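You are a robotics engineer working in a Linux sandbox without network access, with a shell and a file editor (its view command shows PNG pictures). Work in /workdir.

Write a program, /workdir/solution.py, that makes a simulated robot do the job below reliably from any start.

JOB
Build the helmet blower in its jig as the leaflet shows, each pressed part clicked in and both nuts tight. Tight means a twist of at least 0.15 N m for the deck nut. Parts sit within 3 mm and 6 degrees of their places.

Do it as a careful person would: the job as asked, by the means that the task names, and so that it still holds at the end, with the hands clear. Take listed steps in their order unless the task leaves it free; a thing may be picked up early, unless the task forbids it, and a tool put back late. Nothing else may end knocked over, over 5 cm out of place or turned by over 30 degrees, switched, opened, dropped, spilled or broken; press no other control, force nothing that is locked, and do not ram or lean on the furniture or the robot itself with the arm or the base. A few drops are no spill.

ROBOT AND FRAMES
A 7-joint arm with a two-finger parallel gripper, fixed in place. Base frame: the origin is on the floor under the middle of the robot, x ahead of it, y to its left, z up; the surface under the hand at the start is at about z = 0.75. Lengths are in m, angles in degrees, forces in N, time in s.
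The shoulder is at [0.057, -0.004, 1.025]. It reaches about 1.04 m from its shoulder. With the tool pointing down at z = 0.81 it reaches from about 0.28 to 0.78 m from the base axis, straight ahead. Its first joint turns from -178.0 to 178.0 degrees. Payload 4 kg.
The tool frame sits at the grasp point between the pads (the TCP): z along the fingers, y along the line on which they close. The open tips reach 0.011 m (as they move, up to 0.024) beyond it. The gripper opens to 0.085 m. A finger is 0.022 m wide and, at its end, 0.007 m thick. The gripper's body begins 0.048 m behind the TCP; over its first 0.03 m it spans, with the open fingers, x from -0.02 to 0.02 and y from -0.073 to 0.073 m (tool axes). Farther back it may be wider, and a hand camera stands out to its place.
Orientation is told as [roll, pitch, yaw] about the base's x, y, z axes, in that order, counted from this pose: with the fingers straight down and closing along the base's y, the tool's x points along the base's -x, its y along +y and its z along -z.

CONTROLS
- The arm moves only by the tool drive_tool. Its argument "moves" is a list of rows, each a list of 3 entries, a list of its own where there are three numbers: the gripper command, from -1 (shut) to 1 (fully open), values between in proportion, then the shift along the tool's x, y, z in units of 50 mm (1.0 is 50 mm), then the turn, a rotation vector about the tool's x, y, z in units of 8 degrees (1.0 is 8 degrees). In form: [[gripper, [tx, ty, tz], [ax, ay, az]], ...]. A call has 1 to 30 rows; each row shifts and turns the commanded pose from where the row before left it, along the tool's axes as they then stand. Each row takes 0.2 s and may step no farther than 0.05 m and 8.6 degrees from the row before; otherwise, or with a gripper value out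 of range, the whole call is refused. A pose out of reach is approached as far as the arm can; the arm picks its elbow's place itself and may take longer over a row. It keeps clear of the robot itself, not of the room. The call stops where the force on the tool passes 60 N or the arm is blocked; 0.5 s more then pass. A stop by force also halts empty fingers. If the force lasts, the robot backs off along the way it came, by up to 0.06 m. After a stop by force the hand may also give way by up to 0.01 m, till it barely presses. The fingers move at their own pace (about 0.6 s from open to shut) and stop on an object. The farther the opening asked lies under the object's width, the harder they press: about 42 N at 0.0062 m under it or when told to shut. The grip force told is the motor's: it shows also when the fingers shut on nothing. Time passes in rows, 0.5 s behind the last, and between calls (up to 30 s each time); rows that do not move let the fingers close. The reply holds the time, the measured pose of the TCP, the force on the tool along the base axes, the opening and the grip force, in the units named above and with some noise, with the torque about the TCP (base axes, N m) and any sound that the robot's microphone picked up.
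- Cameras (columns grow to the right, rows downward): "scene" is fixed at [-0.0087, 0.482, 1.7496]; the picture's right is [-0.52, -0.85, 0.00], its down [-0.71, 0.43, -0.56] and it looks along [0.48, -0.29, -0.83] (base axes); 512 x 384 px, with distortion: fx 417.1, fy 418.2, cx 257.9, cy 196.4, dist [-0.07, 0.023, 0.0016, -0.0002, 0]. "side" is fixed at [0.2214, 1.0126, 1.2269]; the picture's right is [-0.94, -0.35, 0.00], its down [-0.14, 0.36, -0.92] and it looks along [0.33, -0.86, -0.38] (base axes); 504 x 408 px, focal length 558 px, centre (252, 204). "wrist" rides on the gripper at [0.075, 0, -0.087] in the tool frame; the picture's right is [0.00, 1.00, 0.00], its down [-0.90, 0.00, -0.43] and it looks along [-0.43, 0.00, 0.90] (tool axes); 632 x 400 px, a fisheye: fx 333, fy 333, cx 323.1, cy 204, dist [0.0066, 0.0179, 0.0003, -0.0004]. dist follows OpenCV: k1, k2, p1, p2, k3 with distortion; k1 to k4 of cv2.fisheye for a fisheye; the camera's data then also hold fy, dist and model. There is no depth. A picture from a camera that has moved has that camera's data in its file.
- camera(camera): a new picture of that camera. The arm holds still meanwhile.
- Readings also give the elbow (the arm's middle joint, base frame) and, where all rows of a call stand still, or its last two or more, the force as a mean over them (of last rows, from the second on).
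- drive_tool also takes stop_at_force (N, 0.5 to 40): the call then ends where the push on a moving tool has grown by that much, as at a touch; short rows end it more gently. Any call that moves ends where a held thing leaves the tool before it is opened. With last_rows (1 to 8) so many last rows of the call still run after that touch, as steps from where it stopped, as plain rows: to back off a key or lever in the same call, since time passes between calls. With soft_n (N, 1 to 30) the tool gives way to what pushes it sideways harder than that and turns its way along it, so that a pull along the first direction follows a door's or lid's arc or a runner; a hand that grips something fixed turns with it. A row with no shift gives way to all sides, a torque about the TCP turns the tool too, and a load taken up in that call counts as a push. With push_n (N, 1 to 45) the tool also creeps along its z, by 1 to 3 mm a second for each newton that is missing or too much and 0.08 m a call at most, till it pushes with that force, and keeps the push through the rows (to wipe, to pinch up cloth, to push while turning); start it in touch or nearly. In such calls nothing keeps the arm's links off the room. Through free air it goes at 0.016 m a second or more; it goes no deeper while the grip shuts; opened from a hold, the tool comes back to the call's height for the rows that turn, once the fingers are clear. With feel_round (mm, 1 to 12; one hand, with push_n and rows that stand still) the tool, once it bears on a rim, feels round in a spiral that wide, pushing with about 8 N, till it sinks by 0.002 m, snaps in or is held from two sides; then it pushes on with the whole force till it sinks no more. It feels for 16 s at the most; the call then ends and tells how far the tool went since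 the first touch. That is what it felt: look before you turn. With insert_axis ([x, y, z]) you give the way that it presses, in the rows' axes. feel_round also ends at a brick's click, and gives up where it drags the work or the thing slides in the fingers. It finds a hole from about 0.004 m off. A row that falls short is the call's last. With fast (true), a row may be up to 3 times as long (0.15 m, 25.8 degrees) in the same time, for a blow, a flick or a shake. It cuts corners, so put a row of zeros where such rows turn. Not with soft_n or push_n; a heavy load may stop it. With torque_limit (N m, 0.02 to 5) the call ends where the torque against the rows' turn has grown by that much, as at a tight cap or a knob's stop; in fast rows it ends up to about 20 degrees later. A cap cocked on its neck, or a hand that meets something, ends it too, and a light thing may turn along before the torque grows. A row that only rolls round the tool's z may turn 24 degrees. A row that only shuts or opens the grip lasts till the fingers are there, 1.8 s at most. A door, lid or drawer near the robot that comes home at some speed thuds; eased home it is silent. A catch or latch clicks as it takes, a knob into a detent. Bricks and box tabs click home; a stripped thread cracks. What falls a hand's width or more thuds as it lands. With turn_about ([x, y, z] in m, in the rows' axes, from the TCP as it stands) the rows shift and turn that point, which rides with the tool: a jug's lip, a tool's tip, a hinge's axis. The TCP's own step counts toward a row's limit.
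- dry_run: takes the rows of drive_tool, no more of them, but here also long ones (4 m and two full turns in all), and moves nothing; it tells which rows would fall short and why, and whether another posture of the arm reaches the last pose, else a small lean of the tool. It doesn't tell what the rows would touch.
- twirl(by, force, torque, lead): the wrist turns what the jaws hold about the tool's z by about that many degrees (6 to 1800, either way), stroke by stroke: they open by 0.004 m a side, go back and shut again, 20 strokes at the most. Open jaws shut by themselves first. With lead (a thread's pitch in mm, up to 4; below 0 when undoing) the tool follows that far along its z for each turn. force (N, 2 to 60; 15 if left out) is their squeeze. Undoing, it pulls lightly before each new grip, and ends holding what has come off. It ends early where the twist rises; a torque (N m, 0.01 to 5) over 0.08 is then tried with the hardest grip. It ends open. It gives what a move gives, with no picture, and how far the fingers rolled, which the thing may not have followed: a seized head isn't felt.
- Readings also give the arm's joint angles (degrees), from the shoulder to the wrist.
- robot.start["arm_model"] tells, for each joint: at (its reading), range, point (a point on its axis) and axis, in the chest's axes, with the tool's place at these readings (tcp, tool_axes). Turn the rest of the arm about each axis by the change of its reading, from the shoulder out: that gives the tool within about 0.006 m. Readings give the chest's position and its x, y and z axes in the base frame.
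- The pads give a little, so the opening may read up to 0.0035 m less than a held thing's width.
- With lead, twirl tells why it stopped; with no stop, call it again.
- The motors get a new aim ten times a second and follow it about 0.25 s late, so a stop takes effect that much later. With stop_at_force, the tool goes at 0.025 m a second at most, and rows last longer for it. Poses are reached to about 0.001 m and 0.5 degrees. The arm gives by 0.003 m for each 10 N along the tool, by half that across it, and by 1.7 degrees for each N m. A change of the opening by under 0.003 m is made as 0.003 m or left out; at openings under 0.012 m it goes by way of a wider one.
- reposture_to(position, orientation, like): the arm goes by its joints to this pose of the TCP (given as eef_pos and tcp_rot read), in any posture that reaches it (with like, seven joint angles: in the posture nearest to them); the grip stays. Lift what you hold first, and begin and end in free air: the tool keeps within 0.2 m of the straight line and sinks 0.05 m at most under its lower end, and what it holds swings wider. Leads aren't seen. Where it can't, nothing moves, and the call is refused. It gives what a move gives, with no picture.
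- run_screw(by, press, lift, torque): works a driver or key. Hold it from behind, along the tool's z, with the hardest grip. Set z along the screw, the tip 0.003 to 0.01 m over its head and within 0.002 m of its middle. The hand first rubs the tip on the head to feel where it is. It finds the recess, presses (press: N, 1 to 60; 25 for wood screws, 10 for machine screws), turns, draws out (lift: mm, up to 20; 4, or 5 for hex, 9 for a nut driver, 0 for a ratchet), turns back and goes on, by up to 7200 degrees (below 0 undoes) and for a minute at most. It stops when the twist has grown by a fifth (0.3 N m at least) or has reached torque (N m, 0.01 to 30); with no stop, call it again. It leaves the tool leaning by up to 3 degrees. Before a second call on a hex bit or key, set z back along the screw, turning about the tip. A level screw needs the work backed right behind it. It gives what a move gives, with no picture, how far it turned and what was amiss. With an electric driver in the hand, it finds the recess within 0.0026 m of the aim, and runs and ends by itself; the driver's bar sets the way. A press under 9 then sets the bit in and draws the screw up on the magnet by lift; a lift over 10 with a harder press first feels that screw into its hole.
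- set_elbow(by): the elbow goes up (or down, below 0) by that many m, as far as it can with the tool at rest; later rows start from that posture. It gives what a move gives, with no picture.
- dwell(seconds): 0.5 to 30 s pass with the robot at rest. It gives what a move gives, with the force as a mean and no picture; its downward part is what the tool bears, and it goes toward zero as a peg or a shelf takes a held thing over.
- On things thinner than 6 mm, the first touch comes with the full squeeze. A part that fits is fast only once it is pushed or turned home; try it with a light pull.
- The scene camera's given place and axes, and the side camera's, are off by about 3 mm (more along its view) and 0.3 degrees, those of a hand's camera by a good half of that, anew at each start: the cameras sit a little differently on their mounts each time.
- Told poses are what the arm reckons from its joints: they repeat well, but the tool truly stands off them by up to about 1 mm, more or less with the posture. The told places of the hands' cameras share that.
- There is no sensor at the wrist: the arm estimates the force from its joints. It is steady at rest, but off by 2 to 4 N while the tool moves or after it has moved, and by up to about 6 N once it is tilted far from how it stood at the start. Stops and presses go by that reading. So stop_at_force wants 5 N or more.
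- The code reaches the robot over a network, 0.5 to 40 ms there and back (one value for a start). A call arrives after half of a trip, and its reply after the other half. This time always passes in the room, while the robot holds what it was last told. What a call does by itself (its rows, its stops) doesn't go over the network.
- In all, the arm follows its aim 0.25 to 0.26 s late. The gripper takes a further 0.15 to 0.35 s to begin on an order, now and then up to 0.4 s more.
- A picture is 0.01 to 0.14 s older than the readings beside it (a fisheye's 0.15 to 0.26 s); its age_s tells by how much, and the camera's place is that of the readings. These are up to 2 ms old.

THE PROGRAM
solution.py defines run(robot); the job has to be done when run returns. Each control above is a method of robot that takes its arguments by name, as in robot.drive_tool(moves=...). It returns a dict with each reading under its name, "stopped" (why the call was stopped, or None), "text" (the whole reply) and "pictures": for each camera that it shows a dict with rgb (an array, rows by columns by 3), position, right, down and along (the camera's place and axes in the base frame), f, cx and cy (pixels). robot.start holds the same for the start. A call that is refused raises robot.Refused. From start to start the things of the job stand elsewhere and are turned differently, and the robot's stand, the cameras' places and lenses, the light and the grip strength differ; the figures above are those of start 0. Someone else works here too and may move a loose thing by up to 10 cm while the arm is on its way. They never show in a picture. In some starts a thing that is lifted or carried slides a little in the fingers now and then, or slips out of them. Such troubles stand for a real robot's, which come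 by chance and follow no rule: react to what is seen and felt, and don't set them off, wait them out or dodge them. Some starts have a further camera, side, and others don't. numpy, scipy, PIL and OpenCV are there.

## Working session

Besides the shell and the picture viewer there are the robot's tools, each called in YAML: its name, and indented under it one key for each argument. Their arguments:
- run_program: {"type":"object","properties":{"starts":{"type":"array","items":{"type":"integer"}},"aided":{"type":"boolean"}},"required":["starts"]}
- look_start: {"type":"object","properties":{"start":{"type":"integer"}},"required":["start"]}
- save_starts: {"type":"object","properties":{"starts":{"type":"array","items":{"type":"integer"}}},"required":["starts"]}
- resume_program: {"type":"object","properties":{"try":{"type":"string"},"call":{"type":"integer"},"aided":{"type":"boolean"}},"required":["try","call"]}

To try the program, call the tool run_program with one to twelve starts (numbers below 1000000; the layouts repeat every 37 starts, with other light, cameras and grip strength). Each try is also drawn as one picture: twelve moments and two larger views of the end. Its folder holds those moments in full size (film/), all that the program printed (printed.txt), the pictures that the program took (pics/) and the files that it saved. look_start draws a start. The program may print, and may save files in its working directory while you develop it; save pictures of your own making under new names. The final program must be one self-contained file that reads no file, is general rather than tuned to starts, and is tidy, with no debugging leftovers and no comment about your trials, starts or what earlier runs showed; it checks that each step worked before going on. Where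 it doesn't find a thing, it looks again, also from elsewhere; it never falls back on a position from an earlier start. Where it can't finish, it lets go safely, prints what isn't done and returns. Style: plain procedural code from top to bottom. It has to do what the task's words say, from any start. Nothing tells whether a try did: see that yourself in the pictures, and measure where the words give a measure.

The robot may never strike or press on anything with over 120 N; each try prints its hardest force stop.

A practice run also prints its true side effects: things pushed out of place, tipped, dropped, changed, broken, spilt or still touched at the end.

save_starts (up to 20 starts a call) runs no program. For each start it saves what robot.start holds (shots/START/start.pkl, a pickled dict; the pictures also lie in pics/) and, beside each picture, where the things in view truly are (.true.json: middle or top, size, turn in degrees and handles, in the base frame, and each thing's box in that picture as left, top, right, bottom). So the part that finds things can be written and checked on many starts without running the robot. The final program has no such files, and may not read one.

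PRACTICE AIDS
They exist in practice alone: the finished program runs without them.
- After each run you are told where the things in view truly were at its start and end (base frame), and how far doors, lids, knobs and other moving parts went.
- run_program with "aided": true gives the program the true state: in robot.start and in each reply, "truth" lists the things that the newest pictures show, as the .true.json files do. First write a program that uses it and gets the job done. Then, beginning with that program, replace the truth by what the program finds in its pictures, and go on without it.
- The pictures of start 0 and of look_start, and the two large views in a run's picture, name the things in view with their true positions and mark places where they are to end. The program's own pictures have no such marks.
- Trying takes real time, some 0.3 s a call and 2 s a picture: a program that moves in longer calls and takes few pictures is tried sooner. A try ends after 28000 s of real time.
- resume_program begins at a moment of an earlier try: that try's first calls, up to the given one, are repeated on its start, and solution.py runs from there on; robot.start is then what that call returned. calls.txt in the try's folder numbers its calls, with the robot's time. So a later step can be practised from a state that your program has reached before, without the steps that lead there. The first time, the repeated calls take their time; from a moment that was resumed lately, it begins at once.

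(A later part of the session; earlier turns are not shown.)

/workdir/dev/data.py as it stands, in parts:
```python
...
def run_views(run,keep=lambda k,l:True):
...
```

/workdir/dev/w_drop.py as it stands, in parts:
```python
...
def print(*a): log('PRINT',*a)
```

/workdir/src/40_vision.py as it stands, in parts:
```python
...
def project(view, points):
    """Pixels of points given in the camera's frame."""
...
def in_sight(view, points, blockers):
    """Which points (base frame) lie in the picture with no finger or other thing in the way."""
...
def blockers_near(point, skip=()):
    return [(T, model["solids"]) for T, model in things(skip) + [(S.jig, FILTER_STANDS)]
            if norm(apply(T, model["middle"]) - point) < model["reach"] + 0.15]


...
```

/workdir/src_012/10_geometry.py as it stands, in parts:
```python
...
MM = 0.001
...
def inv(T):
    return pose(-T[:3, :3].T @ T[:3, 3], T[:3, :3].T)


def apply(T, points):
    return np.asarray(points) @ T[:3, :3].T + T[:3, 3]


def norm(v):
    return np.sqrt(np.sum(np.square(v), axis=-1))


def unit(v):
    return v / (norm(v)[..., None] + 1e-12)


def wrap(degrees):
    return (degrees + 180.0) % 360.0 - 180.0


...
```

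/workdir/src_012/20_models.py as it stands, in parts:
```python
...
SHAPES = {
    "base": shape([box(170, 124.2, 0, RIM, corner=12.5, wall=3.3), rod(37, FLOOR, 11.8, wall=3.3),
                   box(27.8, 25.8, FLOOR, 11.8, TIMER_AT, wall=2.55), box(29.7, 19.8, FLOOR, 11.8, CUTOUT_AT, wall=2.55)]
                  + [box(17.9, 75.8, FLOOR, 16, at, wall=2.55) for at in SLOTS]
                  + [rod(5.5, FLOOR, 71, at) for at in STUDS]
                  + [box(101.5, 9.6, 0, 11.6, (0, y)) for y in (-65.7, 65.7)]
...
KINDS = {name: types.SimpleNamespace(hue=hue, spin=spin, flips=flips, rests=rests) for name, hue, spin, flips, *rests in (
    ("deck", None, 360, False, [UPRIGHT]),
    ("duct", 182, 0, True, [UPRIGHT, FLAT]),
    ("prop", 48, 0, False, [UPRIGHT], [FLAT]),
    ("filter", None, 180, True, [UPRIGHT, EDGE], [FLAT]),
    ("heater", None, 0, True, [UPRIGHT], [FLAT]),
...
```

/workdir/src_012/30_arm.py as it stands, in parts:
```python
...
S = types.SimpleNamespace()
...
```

```bash
cd /workdir; cat src/47_detect.py; cat dev/core.py dev/data.py dev/pics.py dev/w_fmt.py
```

```text
# ---------------------------------------------------------------- finding the parts

CELL = 1.5 * MM
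LEVELS = np.r_[-6:33:3, 33:94:6] * MM
FIELD = np.dstack(np.meshgrid(np.arange(-0.66, 0.66, CELL), np.arange(-0.39, 0.27, CELL))).astype(np.float32)


def ground(points):
    """The height of the table, the mat or the blower under points in the jig's frame."""
    within = [section_distance(prism, points[..., 0], points[..., 1]) < 0 for prism in (BLOWER, MAT)]
    return np.select(within, [(DECK_TOP if named("deck").fixed else FLOOR) * MM, 0.0], MAT[2])


def settled(model, T):
    """The pose lowered onto the bench, and tipped over the mat's edge if it would not stay on it."""
    T = inv(S.jig) @ T
    middle = apply(T, model["weight"])
    beyond = np.abs(middle[:2]) - MAT[4:6]
    outward = np.sign(middle) * np.eye(3)[beyond.argmax()]
    options = []
    for tip in np.arange(0, 38, 2) if 0 < beyond.max() < model["reach"] else [0]:
        tipped = twist(np.r_[middle, np.radians(tip) * np.cross(UP, outward)]) @ shift(*-middle) @ T
        skin = apply(tipped, model["skin"])
        options.append(raised(tipped, (ground(skin) - skin[:, 2]).max()))
    return S.jig @ min(options, key=lambda option: apply(option, model["weight"])[2])


def on_the_bench(kind, T):
    """Whether a part at that pose stands or lies level on the mat or the table."""
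    lowest = apply(inv(S.jig) @ T, SHAPES[kind]["skin"])[:, 2].min()
    return lowest < 0.002 and angle_between(T[2, :3], level(kind, T)[2, :3]) < 4


def level(kind, T):
    """The pose turned about the part's middle by the least that makes it stand or lie level."""
    up = T[2, :3]
    if abs(up[2]) > 0.7 or KINDS[kind].spin >= 90:
        down_to = np.sign(up) * np.eye(3)[np.abs(up).argmax()]
    else:
        down_to = unit(up * [1, 1, 0])
    middle = shift(*SHAPES[kind]["middle"])
    return T @ middle @ twist(np.r_[0, 0, 0, unit(np.cross(down_to, up)) * np.radians(angle_between(up, down_to))]) @ inv(middle)


def hue_map(view, hue):
    """Where the view shows that hue, or no strong colour for None."""
    if "hsv" not in view:
        view["hsv"] = cv2.cvtColor(cv2.GaussianBlur(np.ascontiguousarray(view["rgb"]), (0, 0), 0.8), cv2.COLOR_RGB2HSV)
    h, s, v = cv2.split(view["hsv"])
    strong = (s > 85) & (v > 30)
    if hue is None:
        return (~strong).astype(np.float32)
    return strong * cv2.LUT(h, (np.abs(wrap(2.0 * np.arange(256) - hue)) < 14).astype(np.float32))


def finger_mask(view):
    """Where the picture is not taken up by the fingers."""
    free = np.zeros(view["image"].shape[:2], np.uint8)
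    free[4:-4, 4:-4] = 1
    for T, prisms in view["hand"]:
        for x, y, z0, z1, hx, hy, _, _ in prisms:
            corners = list(itertools.product((x - hx, x + hx), (y - hy, y + hy), (z0, z1)))
            pixels = project(view, apply(inv(view["T"]) @ T, corners))
            cv2.fillConvexPoly(free, cv2.convexHull(pixels.astype(np.int32)), 0)
    return cv2.erode(free, np.ones((15, 15)))


def level_layer(views, height, measure):
    """The mean over the views of what measure makes of each, laid onto the plane that high over the mat."""
    coarse = FIELD[3::8, 3::8] + 0.5 * CELL
    points = apply(S.jig, np.dstack([coarse, np.full(coarse.shape[:2], height)]))
    total, weights = 0.0, np.zeros(FIELD.shape[:2] + (1,), np.float32)
    for view in views:
        steep = unit(view["T"][:3, 3] - points)[..., 2]
        rows, columns = np.nonzero(steep > 0.68)
        if not len(rows):
            continue
        if "free" not in view:
            view["free"] = finger_mask(view)
        part = np.s_[rows.min():rows.max() + 1, columns.min():columns.max() + 1]
        pixels = cv2.resize(project(view, apply(inv(view["T"]), points[part])).astype(np.float32), None, fx=8, fy=8)
        weight = sample(view["free"], pixels) * cv2.resize(np.clip(5 * (steep[part] - 0.68), 0, 1), None, fx=8, fy=8)
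        values = measure(view, pixels) * weight[..., None].astype(np.float32)
        if np.isscalar(total):
            total = np.zeros(FIELD.shape[:2] + values.shape[2:], np.float32)
        part = np.s_[8 * rows.min():8 * rows.max() + 8, 8 * columns.min():8 * columns.max() + 8]
        total[part] += values
        weights[part] += weight[..., None]
    return total / (weights + 0.2)


def edge_directions(view, pixels):
    """The edges as vectors at twice the angle of their normals, of length 1 where they are clear."""
    flat = cv2.GaussianBlur(sample(view["image"], pixels), (0, 0), 0.6)
    gx, gy = (cv2.Sobel(flat, -1, *order, scale=0.125) for order in ((1, 0), (0, 1)))
    add = np.ones((1, 3), np.float32)
    a, b = cv2.transform(gx * gx - gy * gy, add), cv2.transform(2 * gx * gy, add)
    scale = 1 / (cv2.magnitude(a, b) + 2 + 2 * view["grain"] ** 2)
    return cv2.merge([a * scale, b * scale])


def resting_poses(kind, rests):
    """The kind's poses on a level floor, at all its different yaws, with its middle over the origin."""
    model, spin = SHAPES[kind], KINDS[kind].spin
    for rest in rests:
        skin = apply(rest, model["skin"] - model["middle"])
        period = spin if abs(rest[2, 2]) > 0.5 else 180 if KINDS[kind].flips else 360
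        count = int(np.ceil(np.radians(period) * norm(skin[:, :2]).max() / max(3 * MM, model["reach"] / 22)))
        for yaw in np.arange(max(count, 1)) * period / max(count, 1):
            yield yaw, shift(0, 0, -skin[:, 2].min()) @ turn("z", yaw) @ rest @ shift(*-model["middle"])


def likely_poses(kind, rests, edges, allowed, number):
    """The places among the allowed cells where level edges lie as this kind's would, best first."""
    model, cells = SHAPES[kind], np.flatnonzero(allowed)
    best, which, poses = np.zeros(len(cells), np.float32), np.zeros(len(cells), int), list(resting_poses(kind, rests))
    spots = FIELD.reshape(-1, 2)[cells]
    sunk = np.digitize(section_distance(MAT, *spots.T), [1 * MM, 10 * MM])
    for k, (yaw, T) in enumerate(poses):
        points, tangents = visible_edges(model, apply(inv(T), (0, 0, 0.3)))
        points, tangents = apply(T, points), tangents @ T[:3, :3].T
        level = np.flatnonzero(np.abs(tangents[:, 2]) < 0.5)
        along = np.abs(tangents[level] @ turn("z", yaw)[:3, 0]) > 0.7
        sums, alive = np.zeros((2, len(cells)), np.float32), np.arange(len(cells))
        for n in range(24):
            for k_sum, group in enumerate((level[along], level[~along])):
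                i = group[int(n * 0.618 % 1 * len(group))]
                x, y = np.round(points[i, :2] / CELL).astype(int)
                layers = np.abs(LEVELS[:, None] - points[i, 2] + [0, 3 * MM, 6 * MM]).argmin(0) * allowed.size
                found = edges.take(cells[alive] + layers[sunk[alive]] + y * FIELD.shape[1] + x, mode="clip").view(np.int8)
                double = 2 * np.radians(heading(tangents[i]))
                sums[k_sum] -= found[::2] * np.float32(np.cos(double) / 127) + found[1::2] * np.float32(np.sin(double) / 127)
            score = (sums.min(0) + sums.mean(0)) / (2 * n + 2)
            if n in (3, 9):
                alive, sums = alive[score > 0.08], sums[:, score > 0.08]
        better = score > best[alive]
        best[alive[better]], which[alive[better]] = score[better], k
    out = []
    while len(out) < number and len(cells) and best.max() > 0.12:
        i = best.argmax()
        out.append((best[i], S.jig @ shift(*spots[i]) @ poses[which[i]][1]))
        best[norm(spots - spots[i]) < 0.012] = 0
    return out


def views_of(point, views, blockers, most=4):
    """The nearest views that show the point."""
    seen = [view for view in views if in_sight(view, point[None], blockers)[0]]
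    return sorted(seen, key=lambda view: norm(view["T"][:3, 3] - point))[:most]


def colour_share(kind, T, views, blockers):
    model, seen = SHAPES[kind], []
    points = apply(T, model["skin"] + 1.5 * MM * unit(model["middle"] - model["skin"]))
    for view in views:
        pixels = project(view, apply(inv(view["T"]), points))[None]
        seen += list(sample(hue_map(view, KINDS[kind].hue), pixels)[0][in_sight(view, points, blockers)])
    return np.mean(seen) if seen else 0.0


def look_alikes(kind, T):
    """The pose and those that are easily taken for it."""
    body = shift(0, 0, SHAPES[kind]["solids"][0][2:4].mean())
    others = {"deck": [turn("z", 180)], "timer": [turn("z", 90)]}.get(kind, [])
    if kind in ("timer", "motor") and T[2, 2] < 0.99:
        others += [INVERTED] + [INVERTED @ other for other in others]
    return [T] + [T @ body @ other @ inv(body) for other in others]


def ways_to_rest(model, T):
    """How a thing could rest about where T puts it: by the mat's edge on the mat, beside it or across the edge."""
    outward = np.sign(apply(inv(S.jig) @ T, model["middle"])[:2])
    rests = []
    for nudge in (0, -3 * MM, 3 * MM):
        move_by = S.jig[:3, :2] @ (nudge * outward)
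        rest = shift(*-move_by) @ settled(model, shift(*move_by) @ T)
        if all(norm(untwist(inv(rest) @ other) * [100, 100, 100, 2, 2, 2]) > 0.2 for other in rests):
            rests.append(rest)
    return rests


def examine(kind, guess, views):
    """Fits a kind near a guessed resting pose: (how well it is borne out, pose)."""
    model = SHAPES[kind]
    blockers = blockers_near(apply(guess, model["middle"]))
    views = views_of(apply(settled(model, guess), model["middle"]) + 0.3 * model["reach"] * UP, views, blockers)
    best = (0.0, guess)
    for start in [rest for T in look_alikes(kind, guess) for rest in ways_to_rest(model, T)]:
        start = best_match(model, [start], views, grid(3 * MM, 0.75 * MM), blockers)[0][1]
        T, share = fit(model, start, views, leeway((4, 4, 1.5), (4, 4, 8)), blockers, (4, 3, 2, 1.5))
        best = max(best, (share, T), key=lambda item: item[0])
    return best[0] * min(1.0, colour_share(kind, best[1], views, blockers) / 0.5), best[1]


def free_cells(reach):
    """Where on the bench the middle of a thing could be that reaches at least that far to all sides."""
    coarse = FIELD[1::4, 1::4]
    free = (np.abs(coarse[..., 0]) < 0.58) & (coarse[..., 1] > -0.31) & (coarse[..., 1] < 0.18)
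    for T, model in things() + [(S.jig @ T, model) for T, model in BENCH[2:]]:
        near = free & (norm(coarse - apply(inv(S.jig) @ T, model["middle"])[:2]) < model["reach"] + reach)
        points = apply(S.jig, np.c_[coarse[near], np.full(near.sum(), 0.003)])
        filled = [np.r_[prism[:7], 0] for prism in model["room"]]
        free[near] = ~hidden(filled, apply(inv(T), points), apply(inv(T), S.jig[:3, 3] + 100 * UP), reach)
    return cv2.resize(free.astype(np.uint8), None, fx=4, fy=4, interpolation=cv2.INTER_NEAREST) > 0


def mistaken(kind, T):
    """Whether something at that pose was taken for the kind before, and a closer look said no."""
    return any(kind == other and norm(apply(T, SHAPES[kind]["middle"]) - spot) < 0.005 for other, spot in S.mistaken)


def find_parts(views, enough=0.4):
    """Looks in the views for every part whose place is not known."""
    edges = np.array([(127 * cv2.GaussianBlur(level_layer(views, z, edge_directions), (0, 0), 0.7)).astype(np.int8)
                      for z in LEVELS])
    strength = norm(edges[5] / 127).astype(np.float32)

    @functools.lru_cache(maxsize=1)
    def colour(hue):
        return level_layer(views, 0.012, lambda view, pixels: sample(hue_map(view, hue), pixels)[..., None])

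    for kind, traits in KINDS.items():
        for rests in traits.rests:
            wanted = [part for part in S.parts if part.kind == kind and part.T is None]
            if not wanted:
                break
            model = SHAPES[kind]
            width = int(2 * min(model["reach"], 0.03) / CELL) | 1
            busy = cv2.blur(strength, (width, width))
            allowed = free_cells(0.003) & (cv2.blur(colour(traits.hue), (width, width)) > (0.4 if traits.hue is None else 0.06))
            allowed[::2, ::2] = allowed[1::2, 1::2] = False
            guesses = likely_poses(kind, rests, edges.view(np.int16), allowed & (busy > 0.05), len(wanted) + 9)
            found = []
            for _, T in guesses:
                if sum(share > 0.52 for share, _ in found) < len(wanted):
                    found.append(examine(kind, T, views))
            debug(kind, guesses, found)  #D
            for share, T in sorted(found, key=lambda item: -item[0]):
                if wanted and share > enough and not mistaken(kind, T) and gap(apply(T, model["skin"]), things()) > -0.003:
                    wanted.pop(0).T = T
import glob,sys,time
sys.path.insert(0,'/workdir/dev')
for f in sorted(glob.glob('/workdir/src/*.py')): exec(compile(open(f).read(),f,'exec'))
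import geo,json,pickle
def truth(s):
    th={}
    for f in glob.glob(f'/workdir/shots/{s%37}/pics/*.true.json'):
        for t in json.load(open(f))['things']: th[(t['name'],tuple(t['centre']))]=t
    return list(th.values())
def true_jig(s):
    l=[t for t in truth(s) if t['name']=='liner prop']; c=np.mean([t['centre'] for t in l],0)
    return pose([*c[:2],0.756])@turn('z',l[0]['yaw'])@shift(0.35333,-0.02467,0)
def fake(s):
    begin(types.SimpleNamespace(start=geo.start(s)))
exec(open('/workdir/dev/data.py').read())
def load_state(run,call):
    s=int(run.split('start')[-1]); fake(s if s<40 else s%37)
    vars(S).update(pickle.load(open(f'/workdir/runs/{run}/state{call}.pkl','rb')))
exec(open('/workdir/dev/w_fmt.py').read())
def log(*a): print(*a)
# offline access to a run's wrist pictures as views
import os
def run_views(run,keep=lambda k,l:True):
    d=glob.glob(f'/workdir/runs/{run}')[0]; s=int(d.split('start')[-1]); 
    fake(s%37 if s>39 else s)
    looks=pickle.load(open(d+'/looks.pkl','rb')); fs=sorted(glob.glob(d+'/pics/*wrist.png'))[-len(looks):]
    if os.path.exists(d+'/calib.npy'): S.jig,S.mount=np.load(d+'/calib.npy')
    else: S.jig,S.mount=looks[-1]['jig'],looks[-1]['mount']
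    out=[]
    for k,(f,l) in enumerate(zip(fs,looks)):
        if not keep(k,l): continue
        v=make_view(geo.load(f)); v['T']=v['told']@S.mount; v['tool']=l['tool']; v['hand']=[(l['tool']@T,p) for T,p in fingers(l['width'])]; v['look']=l; v['time']=l.get('time'); out.append(v)
    return out
def overlay(view,items,scale=3,centre=None,half=60):
    im=view['rgb'][...,::-1]; im=(255*(im/255.)**0.7).astype(np.uint8)
    o=np.zeros(2)
    if centre is not None:
        c=project(view,apply(inv(view['T']),centre)); o=np.round(c-half); im=cv2.warpAffine(im,np.array([[1,0,-o[0]],[0,1,-o[1]]]),(2*half,2*half))
    im=cv2.resize(im,None,fx=scale,fy=scale,interpolation=cv2.INTER_CUBIC)
    for k,(T,m) in enumerate(items):
        p,_=edges_in_view(m,T,view,[])
        for q in (project(view,apply(inv(view['T'])@T,p))-o+0.5)*scale-0.5: cv2.circle(im,(int(q[0]*4),int(q[1]*4)),3,[(0,255,0),(255,0,255),(0,255,255)][k%3],-1,cv2.LINE_AA,2)
    return im
def sheet(ims,cols,f='a'):
    ims=list(ims)
    while len(ims)%cols: ims.append(ims[0]*0)
    cv2.imwrite(f'/workdir/tmp/{f}.png',np.vstack([np.hstack(ims[i:i+cols]) for i in range(0,len(ims),cols)]))
# pics.py run cols scale call... : wrist pictures by call number
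import sys,glob,pickle,cv2,numpy as np
d='/workdir/runs/'+sys.argv[1]; cols=int(sys.argv[2]); sc=float(sys.argv[3])
L=pickle.load(open(d+'/looks.pkl','rb')); fs=sorted(glob.glob(d+'/pics/*wrist.png'))[-len(L):]; calls=np.array([l['call'] for l in L]); ims=[]
for c in sys.argv[4:]:
    k=int(np.abs(calls-int(c)).argmin()); im=cv2.resize((255*(cv2.imread(fs[k])/255.)**0.75).astype(np.uint8),None,fx=sc,fy=sc,interpolation=cv2.INTER_AREA)
    cv2.putText(im,str(calls[k]),(4,16),0,0.6,(0,255,255),2); ims.append(im)
while len(ims)%cols: ims.append(ims[0]*0)
cv2.imwrite('/workdir/tmp/a.png',np.vstack([np.hstack(ims[i:i+cols]) for i in range(0,len(ims),cols)]))
# dev formatting helpers
def brief(T):
    J=inv(S.jig)@T; return f"({J[0,3]*1e3:.1f},{J[1,3]*1e3:.1f},{J[2,3]*1e3:.1f} yaw{heading(J[:2,0] if abs(J[2,2])>.7 else J[:2,2]):.1f} tilt{angle_between(J[:3,2],UP):.1f})"
def small(T):
    v=untwist(T)*np.r_[[1e3]*3,[57.3]*3]; return '['+' '.join(f'{a:.1f}' for a in v)+']'
def describe(p):
    if p is None: return None
    a,b=lean_and_wrist(p.T@p.G),lean_and_wrist(p.P@p.G); tip=apply(p.G,(0,0,fingertip(p.width)))
    return f"{p.leads_to} c{p.cost:.1f} w{p.width*1e3:.0f} tipz{tip[2]*1e3:.1f} m{p.margin*1e3:.0f}/{p.end_margin*1e3:.0f} lean{norm(a[0])*57.3:.0f}/{norm(b[0])*57.3:.0f} wrist{a[1]:.0f}/{b[1]:.0f}"+('' if p.leads_to=='seat' else ' to'+brief(p.P))
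TRUE_NAMES={'deck':'blower deck','duct':'air duct','prop':'liner prop','filter':'air filter','heater':'heater ring','guard':'nozzle guard','fan':'fan','timer':'timer','cutout':'thermal cutout','wheel':'timer wheel','motor':'fan motor','nut':'deck nut'}
def against_truth(part,T):
    tr=getattr(S.robot,'truth',None)
    if not tr: return ''
    c=apply(T,SHAPES[part.kind]['middle']); l=[t for t in (tr['things'] if isinstance(tr,dict) else tr) if t['name']==TRUE_NAMES[part.kind]]
    if not l: return 'T?'
    t=min(l,key=lambda t:norm(c-t['centre'])); e=(c-t['centre'])*1e3
    return f"T({e[0]:.1f},{e[1]:.1f},{e[2]:.1f} z{t.get('foot_top_z')} tilt{t.get('tilt')} yaw{t.get('yaw')})"
def debug(kind,g,f): log('find',kind,*[f"{a:.2f}/{b:.2f}"+(brief(T) if b>0.33 else '') for (a,_),(b,T) in zip(g,f)])
def heard(): return [l for l in S.reply['text'].split('\n') if l.startswith('heard')]
def checkpoint(part):
    pickle.dump({k:v for k,v in vars(S).items() if k not in('robot','reply','earlier')},open(f'state{S.robot.n}.pkl','wb')); log('CHECKPOINT',part.name,'peakMB',__import__('resource').getrusage(0).ru_maxrss//1024)
def trace(*a): pass
```

```bash
cd /workdir; python3 dev/pics.py 014_start92 2 1 367 369 380 53; ls runs/014_start92 | head -30
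```

```text
calls.txt
calls_full.txt
film
film.png
log.txt
looks.pkl
pics
printed.txt
solution.py
state159.pkl
state232.pkl
state294.pkl
state365.pkl
state428.pkl
state72.pkl
```

View /workdir/tmp/a.png

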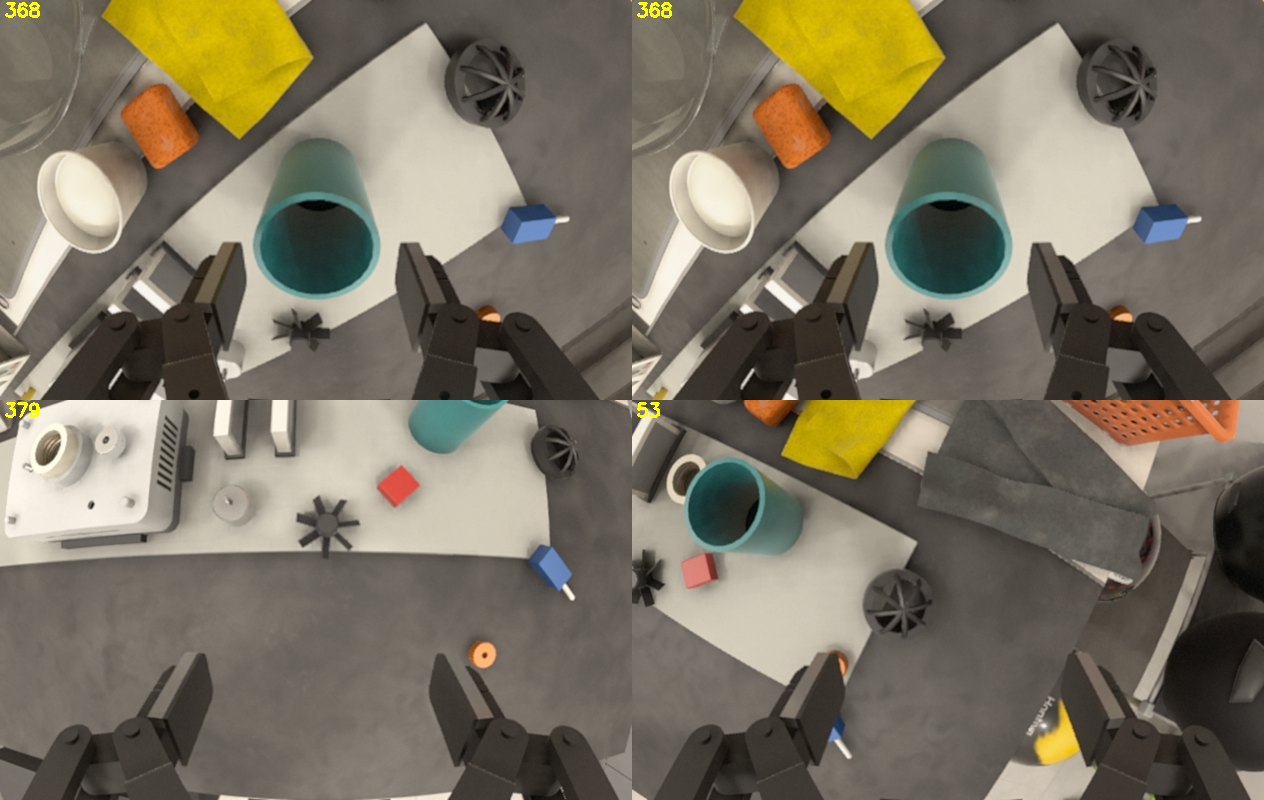

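```bash
cd /workdir; cat > dev/t12.py <<'EOF'
# colour statistics of known parts in stored runs, with and without white balance
exec(open('/workdir/dev/core.py').read())
def balanced(rgb):
    f=np.asarray(rgb,np.float32); px=f[::6,::6].reshape(-1,3)+1
    px=px[(px.mean(1)>40)&(px.max(1)<250)]
    g=np.median(px/px.mean(1,keepdims=True),0)
    return np.clip(f/g,0,255).astype(np.uint8),g
for run in sys.argv[1:]:
    V=run_views(run,lambda k,l: k>=18 and k%3==0 and k<70)
    res={}; G=[]
    for v in V:
        l=v['look']; S.parts=[types.SimpleNamespace(**p) for p in l['parts']]; S.held=None
        b,g=balanced(v['rgb']); G.append(g)
        hs=[cv2.cvtColor(cv2.GaussianBlur(np.ascontiguousarray(x),(0,0),0.8),cv2.COLOR_RGB2HSV) for x in (v['rgb'],b)]
        for p in S.parts:
            if p.T is None or p.name==l['held'] or p.kind=='base' or p.fixed: continue
            m=SHAPES[p.kind]; c=apply(p.T,m['middle'])
            if norm(c-v['T'][:3,3])>0.3: continue
            pts=apply(p.T,m['skin']+1.5*MM*unit(m['middle']-m['skin'])); ok=in_sight(v,pts,blockers_near(c,[p.name]))
            if ok.mean()<0.8: continue
            px=np.round(project(v,apply(inv(v['T']),pts[ok]))).astype(int)
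            res.setdefault(p.kind,[]).append([h[px[:,1],px[:,0]] for h in hs])
    print(run,'gain',np.round(np.mean(G,0),2),np.round(np.std(G,0),3))
    for j in (0,1):
      out=[]
      for k in ('duct','prop','timer','cutout','wheel','heater','filter'):
        if k not in res: continue
        a=np.vstack([r[j] for r in res[k]]).astype(float); hue=KINDS[k].hue
        if hue is None: out.append(f"{k} s{np.percentile(a[:,1],[50,80]).astype(int)}"); continue
        d=wrap(2*a[:,0]-hue); sel=(a[:,1]>40)&(abs(d)<45)
        share=np.mean((a[:,1]>85)&(a[:,2]>30)&(abs(d)<14))
        out.append(f"{k} {share:.2f} h{np.percentile(d[sel],[20,80]).astype(int)} s{np.percentile(a[sel,1],[20,50]).astype(int)}")
      print('   ',*out,sep=' | ')
EOF
timeout 550 python3 dev/t12.py $(ls runs | egrep "^014|^012_start(44|51|53|54|55|57)") 2>&1 | cut -c1-250
```

```text
012_start44 gain [1.02 1.   0.98] [0.004 0.003 0.004]
    | duct 0.79 h[-2  2] s[105 132] | prop 0.33 h[-6 -3] s[ 92 142] | timer 0.68 h[-2  0] s[138 159] | cutout 0.96 h[0 2] s[121 151] | wheel 1.00 h[-2  0] s[180 198] | heater s[35 41] | filter s[12 16]
    | duct 0.81 h[2 6] s[109 137] | prop 0.32 h[-4 -2] s[ 93 139] | timer 0.68 h[-4  0] s[143 162] | cutout 0.95 h[0 2] s[119 149] | wheel 0.99 h[-2  0] s[177 197] | heater s[26 32] | filter s[ 6 11]
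012_start51 gain [1.   1.02 0.97] [0.005 0.003 0.007]
Traceback (most recent call last):
  File "/workdir/dev/t12.py", line 32, in <module>
    out.append(f"{k} {share:.2f} h{np.percentile(d[sel],[20,80]).astype(int)} s{np.percentile(a[sel,1],[20,50]).astype(int)}")
                                   ~~~~~~~~~~~~~^^^^^^^^^^^^^^^^
IndexError: index -1 is out of bounds for axis 0 with size 0
```

```bash
cd /workdir; sed -i 's/^        share=np.mean/        if not sel.any(): continue\n        share=np.mean/' dev/t12.py; timeout 550 python3 dev/t12.py $(ls runs | egrep "^014|^012_start(53|54|55|57|58|60)") 2>&1 | cut -c1-230
```

```text
012_start53 gain [1. 1. 1.] [0.005 0.004 0.006]
    | duct 0.83 h[2 4] s[103 138] | prop 0.51 h[-4 -2] s[131 164] | timer 0.70 h[-2  2] s[117 146] | cutout 0.99 h[0 2] s[134 171] | wheel 1.00 h[-2  0] s[174 183] | heater s[31 61] | filter s[ 8 13]
    | duct 0.83 h[4 6] s[103 138] | prop 0.51 h[-4 -2] s[131 164] | timer 0.70 h[0 2] s[117 146] | cutout 0.99 h[0 2] s[134 171] | wheel 1.00 h[-2  0] s[173 183] | heater s[30 59] | filter s[ 9 14]
012_start54 gain [1.05 1.   0.95] [0.005 0.003 0.006]
    | duct 0.86 h[-4  0] s[107 133] | prop 0.57 h[-8 -4] s[ 78 184] | timer 0.70 h[-2  0] s[122 144] | cutout 1.00 h[2 4] s[153 192] | wheel 1.00 h[-2  0] s[186 201] | heater s[48 65] | filter s[28 33]
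    | duct 0.90 h[2 6] s[118 145] | prop 0.55 h[-4 -2] s[150 188] | timer 0.71 h[-2  0] s[133 155] | cutout 1.00 h[0 2] s[143 186] | wheel 1.00 h[-2  0] s[179 196] | heater s[26 46] | filter s[ 7 13]
012_start55 gain [1.03 1.01 0.96] [0.005 0.005 0.004]
    | duct 0.59 h[-8  0] s[ 75 116] | prop 0.55 h[-4 -2] s[150 187] | timer 0.67 h[-2  0] s[119 135] | cutout 1.00 h[2 4] s[143 173] | wheel 1.00 h[-2  2] s[177 189] | heater s[40 60] | filter s[19 24]
    | duct 0.65 h[0 6] s[ 80 124] | prop 0.54 h[-4 -2] s[148 184] | timer 0.68 h[-2  0] s[123 145] | cutout 1.00 h[0 2] s[137 168] | wheel 1.00 h[-2  4] s[172 185] | heater s[26 45] | filter s[ 5 12]
012_start57 gain [1.07 1.01 0.92] [0.007 0.003 0.006]
    | duct 0.58 h[-16  -6] s[ 83 123] | prop 0.44 h[-18  -6] s[ 51 107] | timer 0.72 h[-2  0] s[115 134] | cutout 1.00 h[4 6] s[153 185] | wheel 1.00 h[-2 -2] s[192 205] | heater s[61 81] | filter s[36 42]
    | duct 0.70 h[0 6] s[ 86 133] | prop 0.43 h[-4 -2] s[120 160] | timer 0.76 h[0 2] s[133 151] | cutout 0.99 h[2 4] s[138 176] | wheel 1.00 h[-2  0] s[182 197] | heater s[31 53] | filter s[ 7 12]
012_start58 gain [1.   1.02 0.98] [0.003 0.003 0.004]
    | duct 0.93 h[-2  2] s[112 140] | prop 0.54 h[-2 -2] s[154 184] | timer 0.73 h[-2  0] s[130 149] | cutout 0.98 h[2 2] s[134 167] | wheel 1.00 h[0 0] s[190 202] | heater s[31 39] | filter s[11 16]
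    | duct 0.93 h[2 4] s[113 141] | prop 0.54 h[-4 -2] s[154 184] | timer 0.74 h[-2  2] s[133 152] | cutout 0.98 h[0 2] s[133 167] | wheel 1.00 h[-2  0] s[190 202] | heater s[26 35] | filter s[ 7 14]
012_start60 gain [1.09 1.   0.91] [0.006 0.003 0.004]
    | duct 0.39 h[-20  -6] s[57 87] | timer 0.71 h[-2  2] s[110 138] | cutout 0.95 h[4 8] s[140 176] | wheel 1.00 h[-2  0] s[195 210] | heater s[69 85] | filter s[44 49]
    | duct 0.59 h[4 6] s[ 72 101] | timer 0.73 h[0 0] s[133 159] | cutout 0.92 h[0 4] s[120 159] | wheel 1.00 h[0 2] s[184 201] | heater s[30 48] | filter s[ 5 10]
014_start105 gain [1.04 1.01 0.94] [0.004 0.003 0.005]
    | duct 0.57 h[-13  -4] s[ 87 121] | prop 0.48 h[-6 -2] s[105 163] | timer 0.72 h[-4  0] s[104 117] | cutout 1.00 h[2 4] s[154 184] | wheel 1.00 h[-2  2] s[174 194] | heater s[45 67] | filter s[21 24]
    | duct 0.65 h[0 4] s[ 89 128] | prop 0.46 h[-4  0] s[119 162] | timer 0.75 h[-2  0] s[119 130] | cutout 1.00 h[0 2] s[143 177] | wheel 1.00 h[-2  2] s[166 188] | heater s[22 43] | filter s[4 8]
014_start107 gain [1.05 1.01 0.94] [0.004 0.003 0.003]
    | timer 0.76 h[-4  0] s[118 133] | cutout 1.00 h[2 4] s[195 201] | wheel 1.00 h[0 0] s[206 209] | heater s[51 59] | filter s[28 33]
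    | timer 0.76 h[-3  0] s[134 147] | cutout 1.00 h[2 2] s[189 195] | wheel 1.00 h[0 2] s[200 204] | heater s[27 37] | filter s[ 7 12]
014_start108 gain [1.03 1.   0.97] [0.003 0.003 0.003]
    | duct 0.46 h[-4  2] s[ 63 106] | timer 0.68 h[-2  0] s[145 158] | cutout 1.00 h[2 4] s[127 150] | wheel 1.00 h[-2  4] s[150 167] | heater s[38 47] | filter s[18 25]
    | duct 0.53 h[2 6] s[ 62 110] | timer 0.69 h[-2  0] s[151 164] | cutout 0.99 h[0 2] s[121 145] | wheel 1.00 h[-2  4] s[145 163] | heater s[25 37] | filter s[ 8 14]
014_start109 gain [0.99 1.01 0.99] [0.004 0.002 0.004]
    | prop 0.45 h[-2  0] s[108 149] | timer 0.71 h[-4 -2] s[152 168] | cutout 1.00 h[2 4] s[151 175] | wheel 1.00 h[0 2] s[194 199] | heater s[27 33] | filter s[10 15]
    | prop 0.45 h[-4 -2] s[108 149] | timer 0.71 h[-2  0] s[153 169] | cutout 1.00 h[0 2] s[152 175] | wheel 1.00 h[-2  0] s[194 199] | heater s[25 31] | filter s[ 8 13]
014_start110 gain [1.   1.02 0.98] [0.003 0.003 0.005]
    | duct 0.68 h[-6  0] s[100 131] | prop 0.48 h[-2  2] s[116 158] | timer 0.72 h[-4 -2] s[135 158] | cutout 0.99 h[2 4] s[112 163] | wheel 1.00 h[0 2] s[166 183] | heater s[29 44] | filter s[11 13]
    | duct 0.70 h[2 5] s[100 132] | prop 0.47 h[-4 -2] s[115 157] | timer 0.72 h[-2  0] s[137 160] | cutout 0.98 h[0 2] s[111 161] | wheel 1.00 h[-2  0] s[165 182] | heater s[25 38] | filter s[4 6]
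014_start85 gain [1.11 1.   0.89] [0.004 0.002 0.003]
    | duct 0.71 h[-14  -8] s[ 98 116] | timer 0.64 h[-2  0] s[ 98 132] | cutout 0.98 h[4 6] s[169 185] | wheel 1.00 h[-2  0] s[182 209] | heater s[70 78] | filter s[49 55]
    | duct 0.89 h[4 6] s[118 136] | timer 0.73 h[-2  0] s[124 151] | cutout 0.96 h[2 4] s[148 168] | wheel 1.00 h[0 2] s[164 198] | heater s[23 35] | filter s[ 6 12]
014_start86 gain [1.06 1.02 0.93] [0.004 0.003 0.005]
    | duct 0.48 h[-16  -4] s[ 68 107] | prop 0.51 h[-12  -4] s[ 51 151] | timer 0.52 h[-2  2] s[ 86 118] | cutout 1.00 h[4 6] s[157 173] | wheel 1.00 h[-2  0] s[176 199] | heater s[50 62] | filter s[34 42]
    | duct 0.56 h[2 6] s[ 69 117] | prop 0.50 h[-6 -4] s[135 172] | timer 0.58 h[0 2] s[ 90 134] | cutout 0.99 h[0 2] s[143 161] | wheel 0.99 h[-2  0] s[165 191] | heater s[19 33] | filter s[ 7 14]
014_start87 gain [1.03 1.   0.97] [0.004 0.003 0.005]
    | duct 0.46 h[-6  0] s[ 74 109] | prop 0.39 h[-8 -4] s[ 99 146] | timer 0.68 h[0 0] s[108 117] | wheel 1.00 h[-2  2] s[174 180] | heater s[39 50] | filter s[17 21]
    | duct 0.53 h[2 6] s[ 78 116] | prop 0.37 h[-6 -2] s[110 142] | timer 0.72 h[0 0] s[117 125] | wheel 1.00 h[-2  2] s[169 175] | heater s[27 40] | filter s[ 7 11]
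014_start88 gain [0.99 0.99 1.01] [0.003 0.003 0.003]
    | duct 0.75 h[2 6] s[ 88 130] | prop 0.61 h[-2  0] s[156 197] | timer 0.80 h[-2  0] s[157 171] | cutout 0.98 h[0 2] s[155 165] | wheel 1.00 h[-2  0] s[182 189] | heater s[24 35] | filter s[ 5 16]
    | duct 0.73 h[1 4] s[ 86 129] | prop 0.61 h[-2  0] s[156 199] | timer 0.79 h[-2  0] s[156 169] | cutout 0.98 h[0 2] s[157 167] | wheel 1.00 h[-2  0] s[184 190] | heater s[29 39] | filter s[ 9 12]
014_start91 gain [1.03 1.02 0.95] [0.003 0.002 0.003]
    | duct 0.49 h[-18  -4] s[56 96] | cutout 1.00 h[2 4] s[157 173] | wheel 1.00 h[-2  0] s[165 174] | heater s[39 42] | filter s[24 32]
    | duct 0.53 h[0 6] s[ 60 103] | cutout 1.00 h[0 2] s[149 166] | wheel 1.00 h[-2  0] s[157 167] | heater s[19 22] | filter s[ 6 12]
014_start92 gain [1.08 1.01 0.9 ] [0.003 0.002 0.002]
    | prop 0.43 h[-14  -6] s[51 72] | heater s[66 80] | filter s[39 43]
    | prop 0.37 h[-4 -2] s[ 84 142] | heater s[29 47] | filter s[5 9]
014_start94 gain [0.99 1.   1.  ] [0.004 0.003 0.004]
    | prop 0.56 h[0 2] s[156 209] | timer 0.77 h[-2  0] s[127 133] | cutout 1.00 h[2 4] s[123 144] | wheel 1.00 h[-2  0] s[174 190] | heater s[28 45] | filter s[ 9 17]
    | prop 0.56 h[-2  0] s[156 209] | timer 0.76 h[-2  0] s[125 132] | cutout 1.00 h[0 2] s[124 144] | wheel 1.00 h[-2  0] s[174 191] | heater s[32 49] | filter s[10 14]
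```

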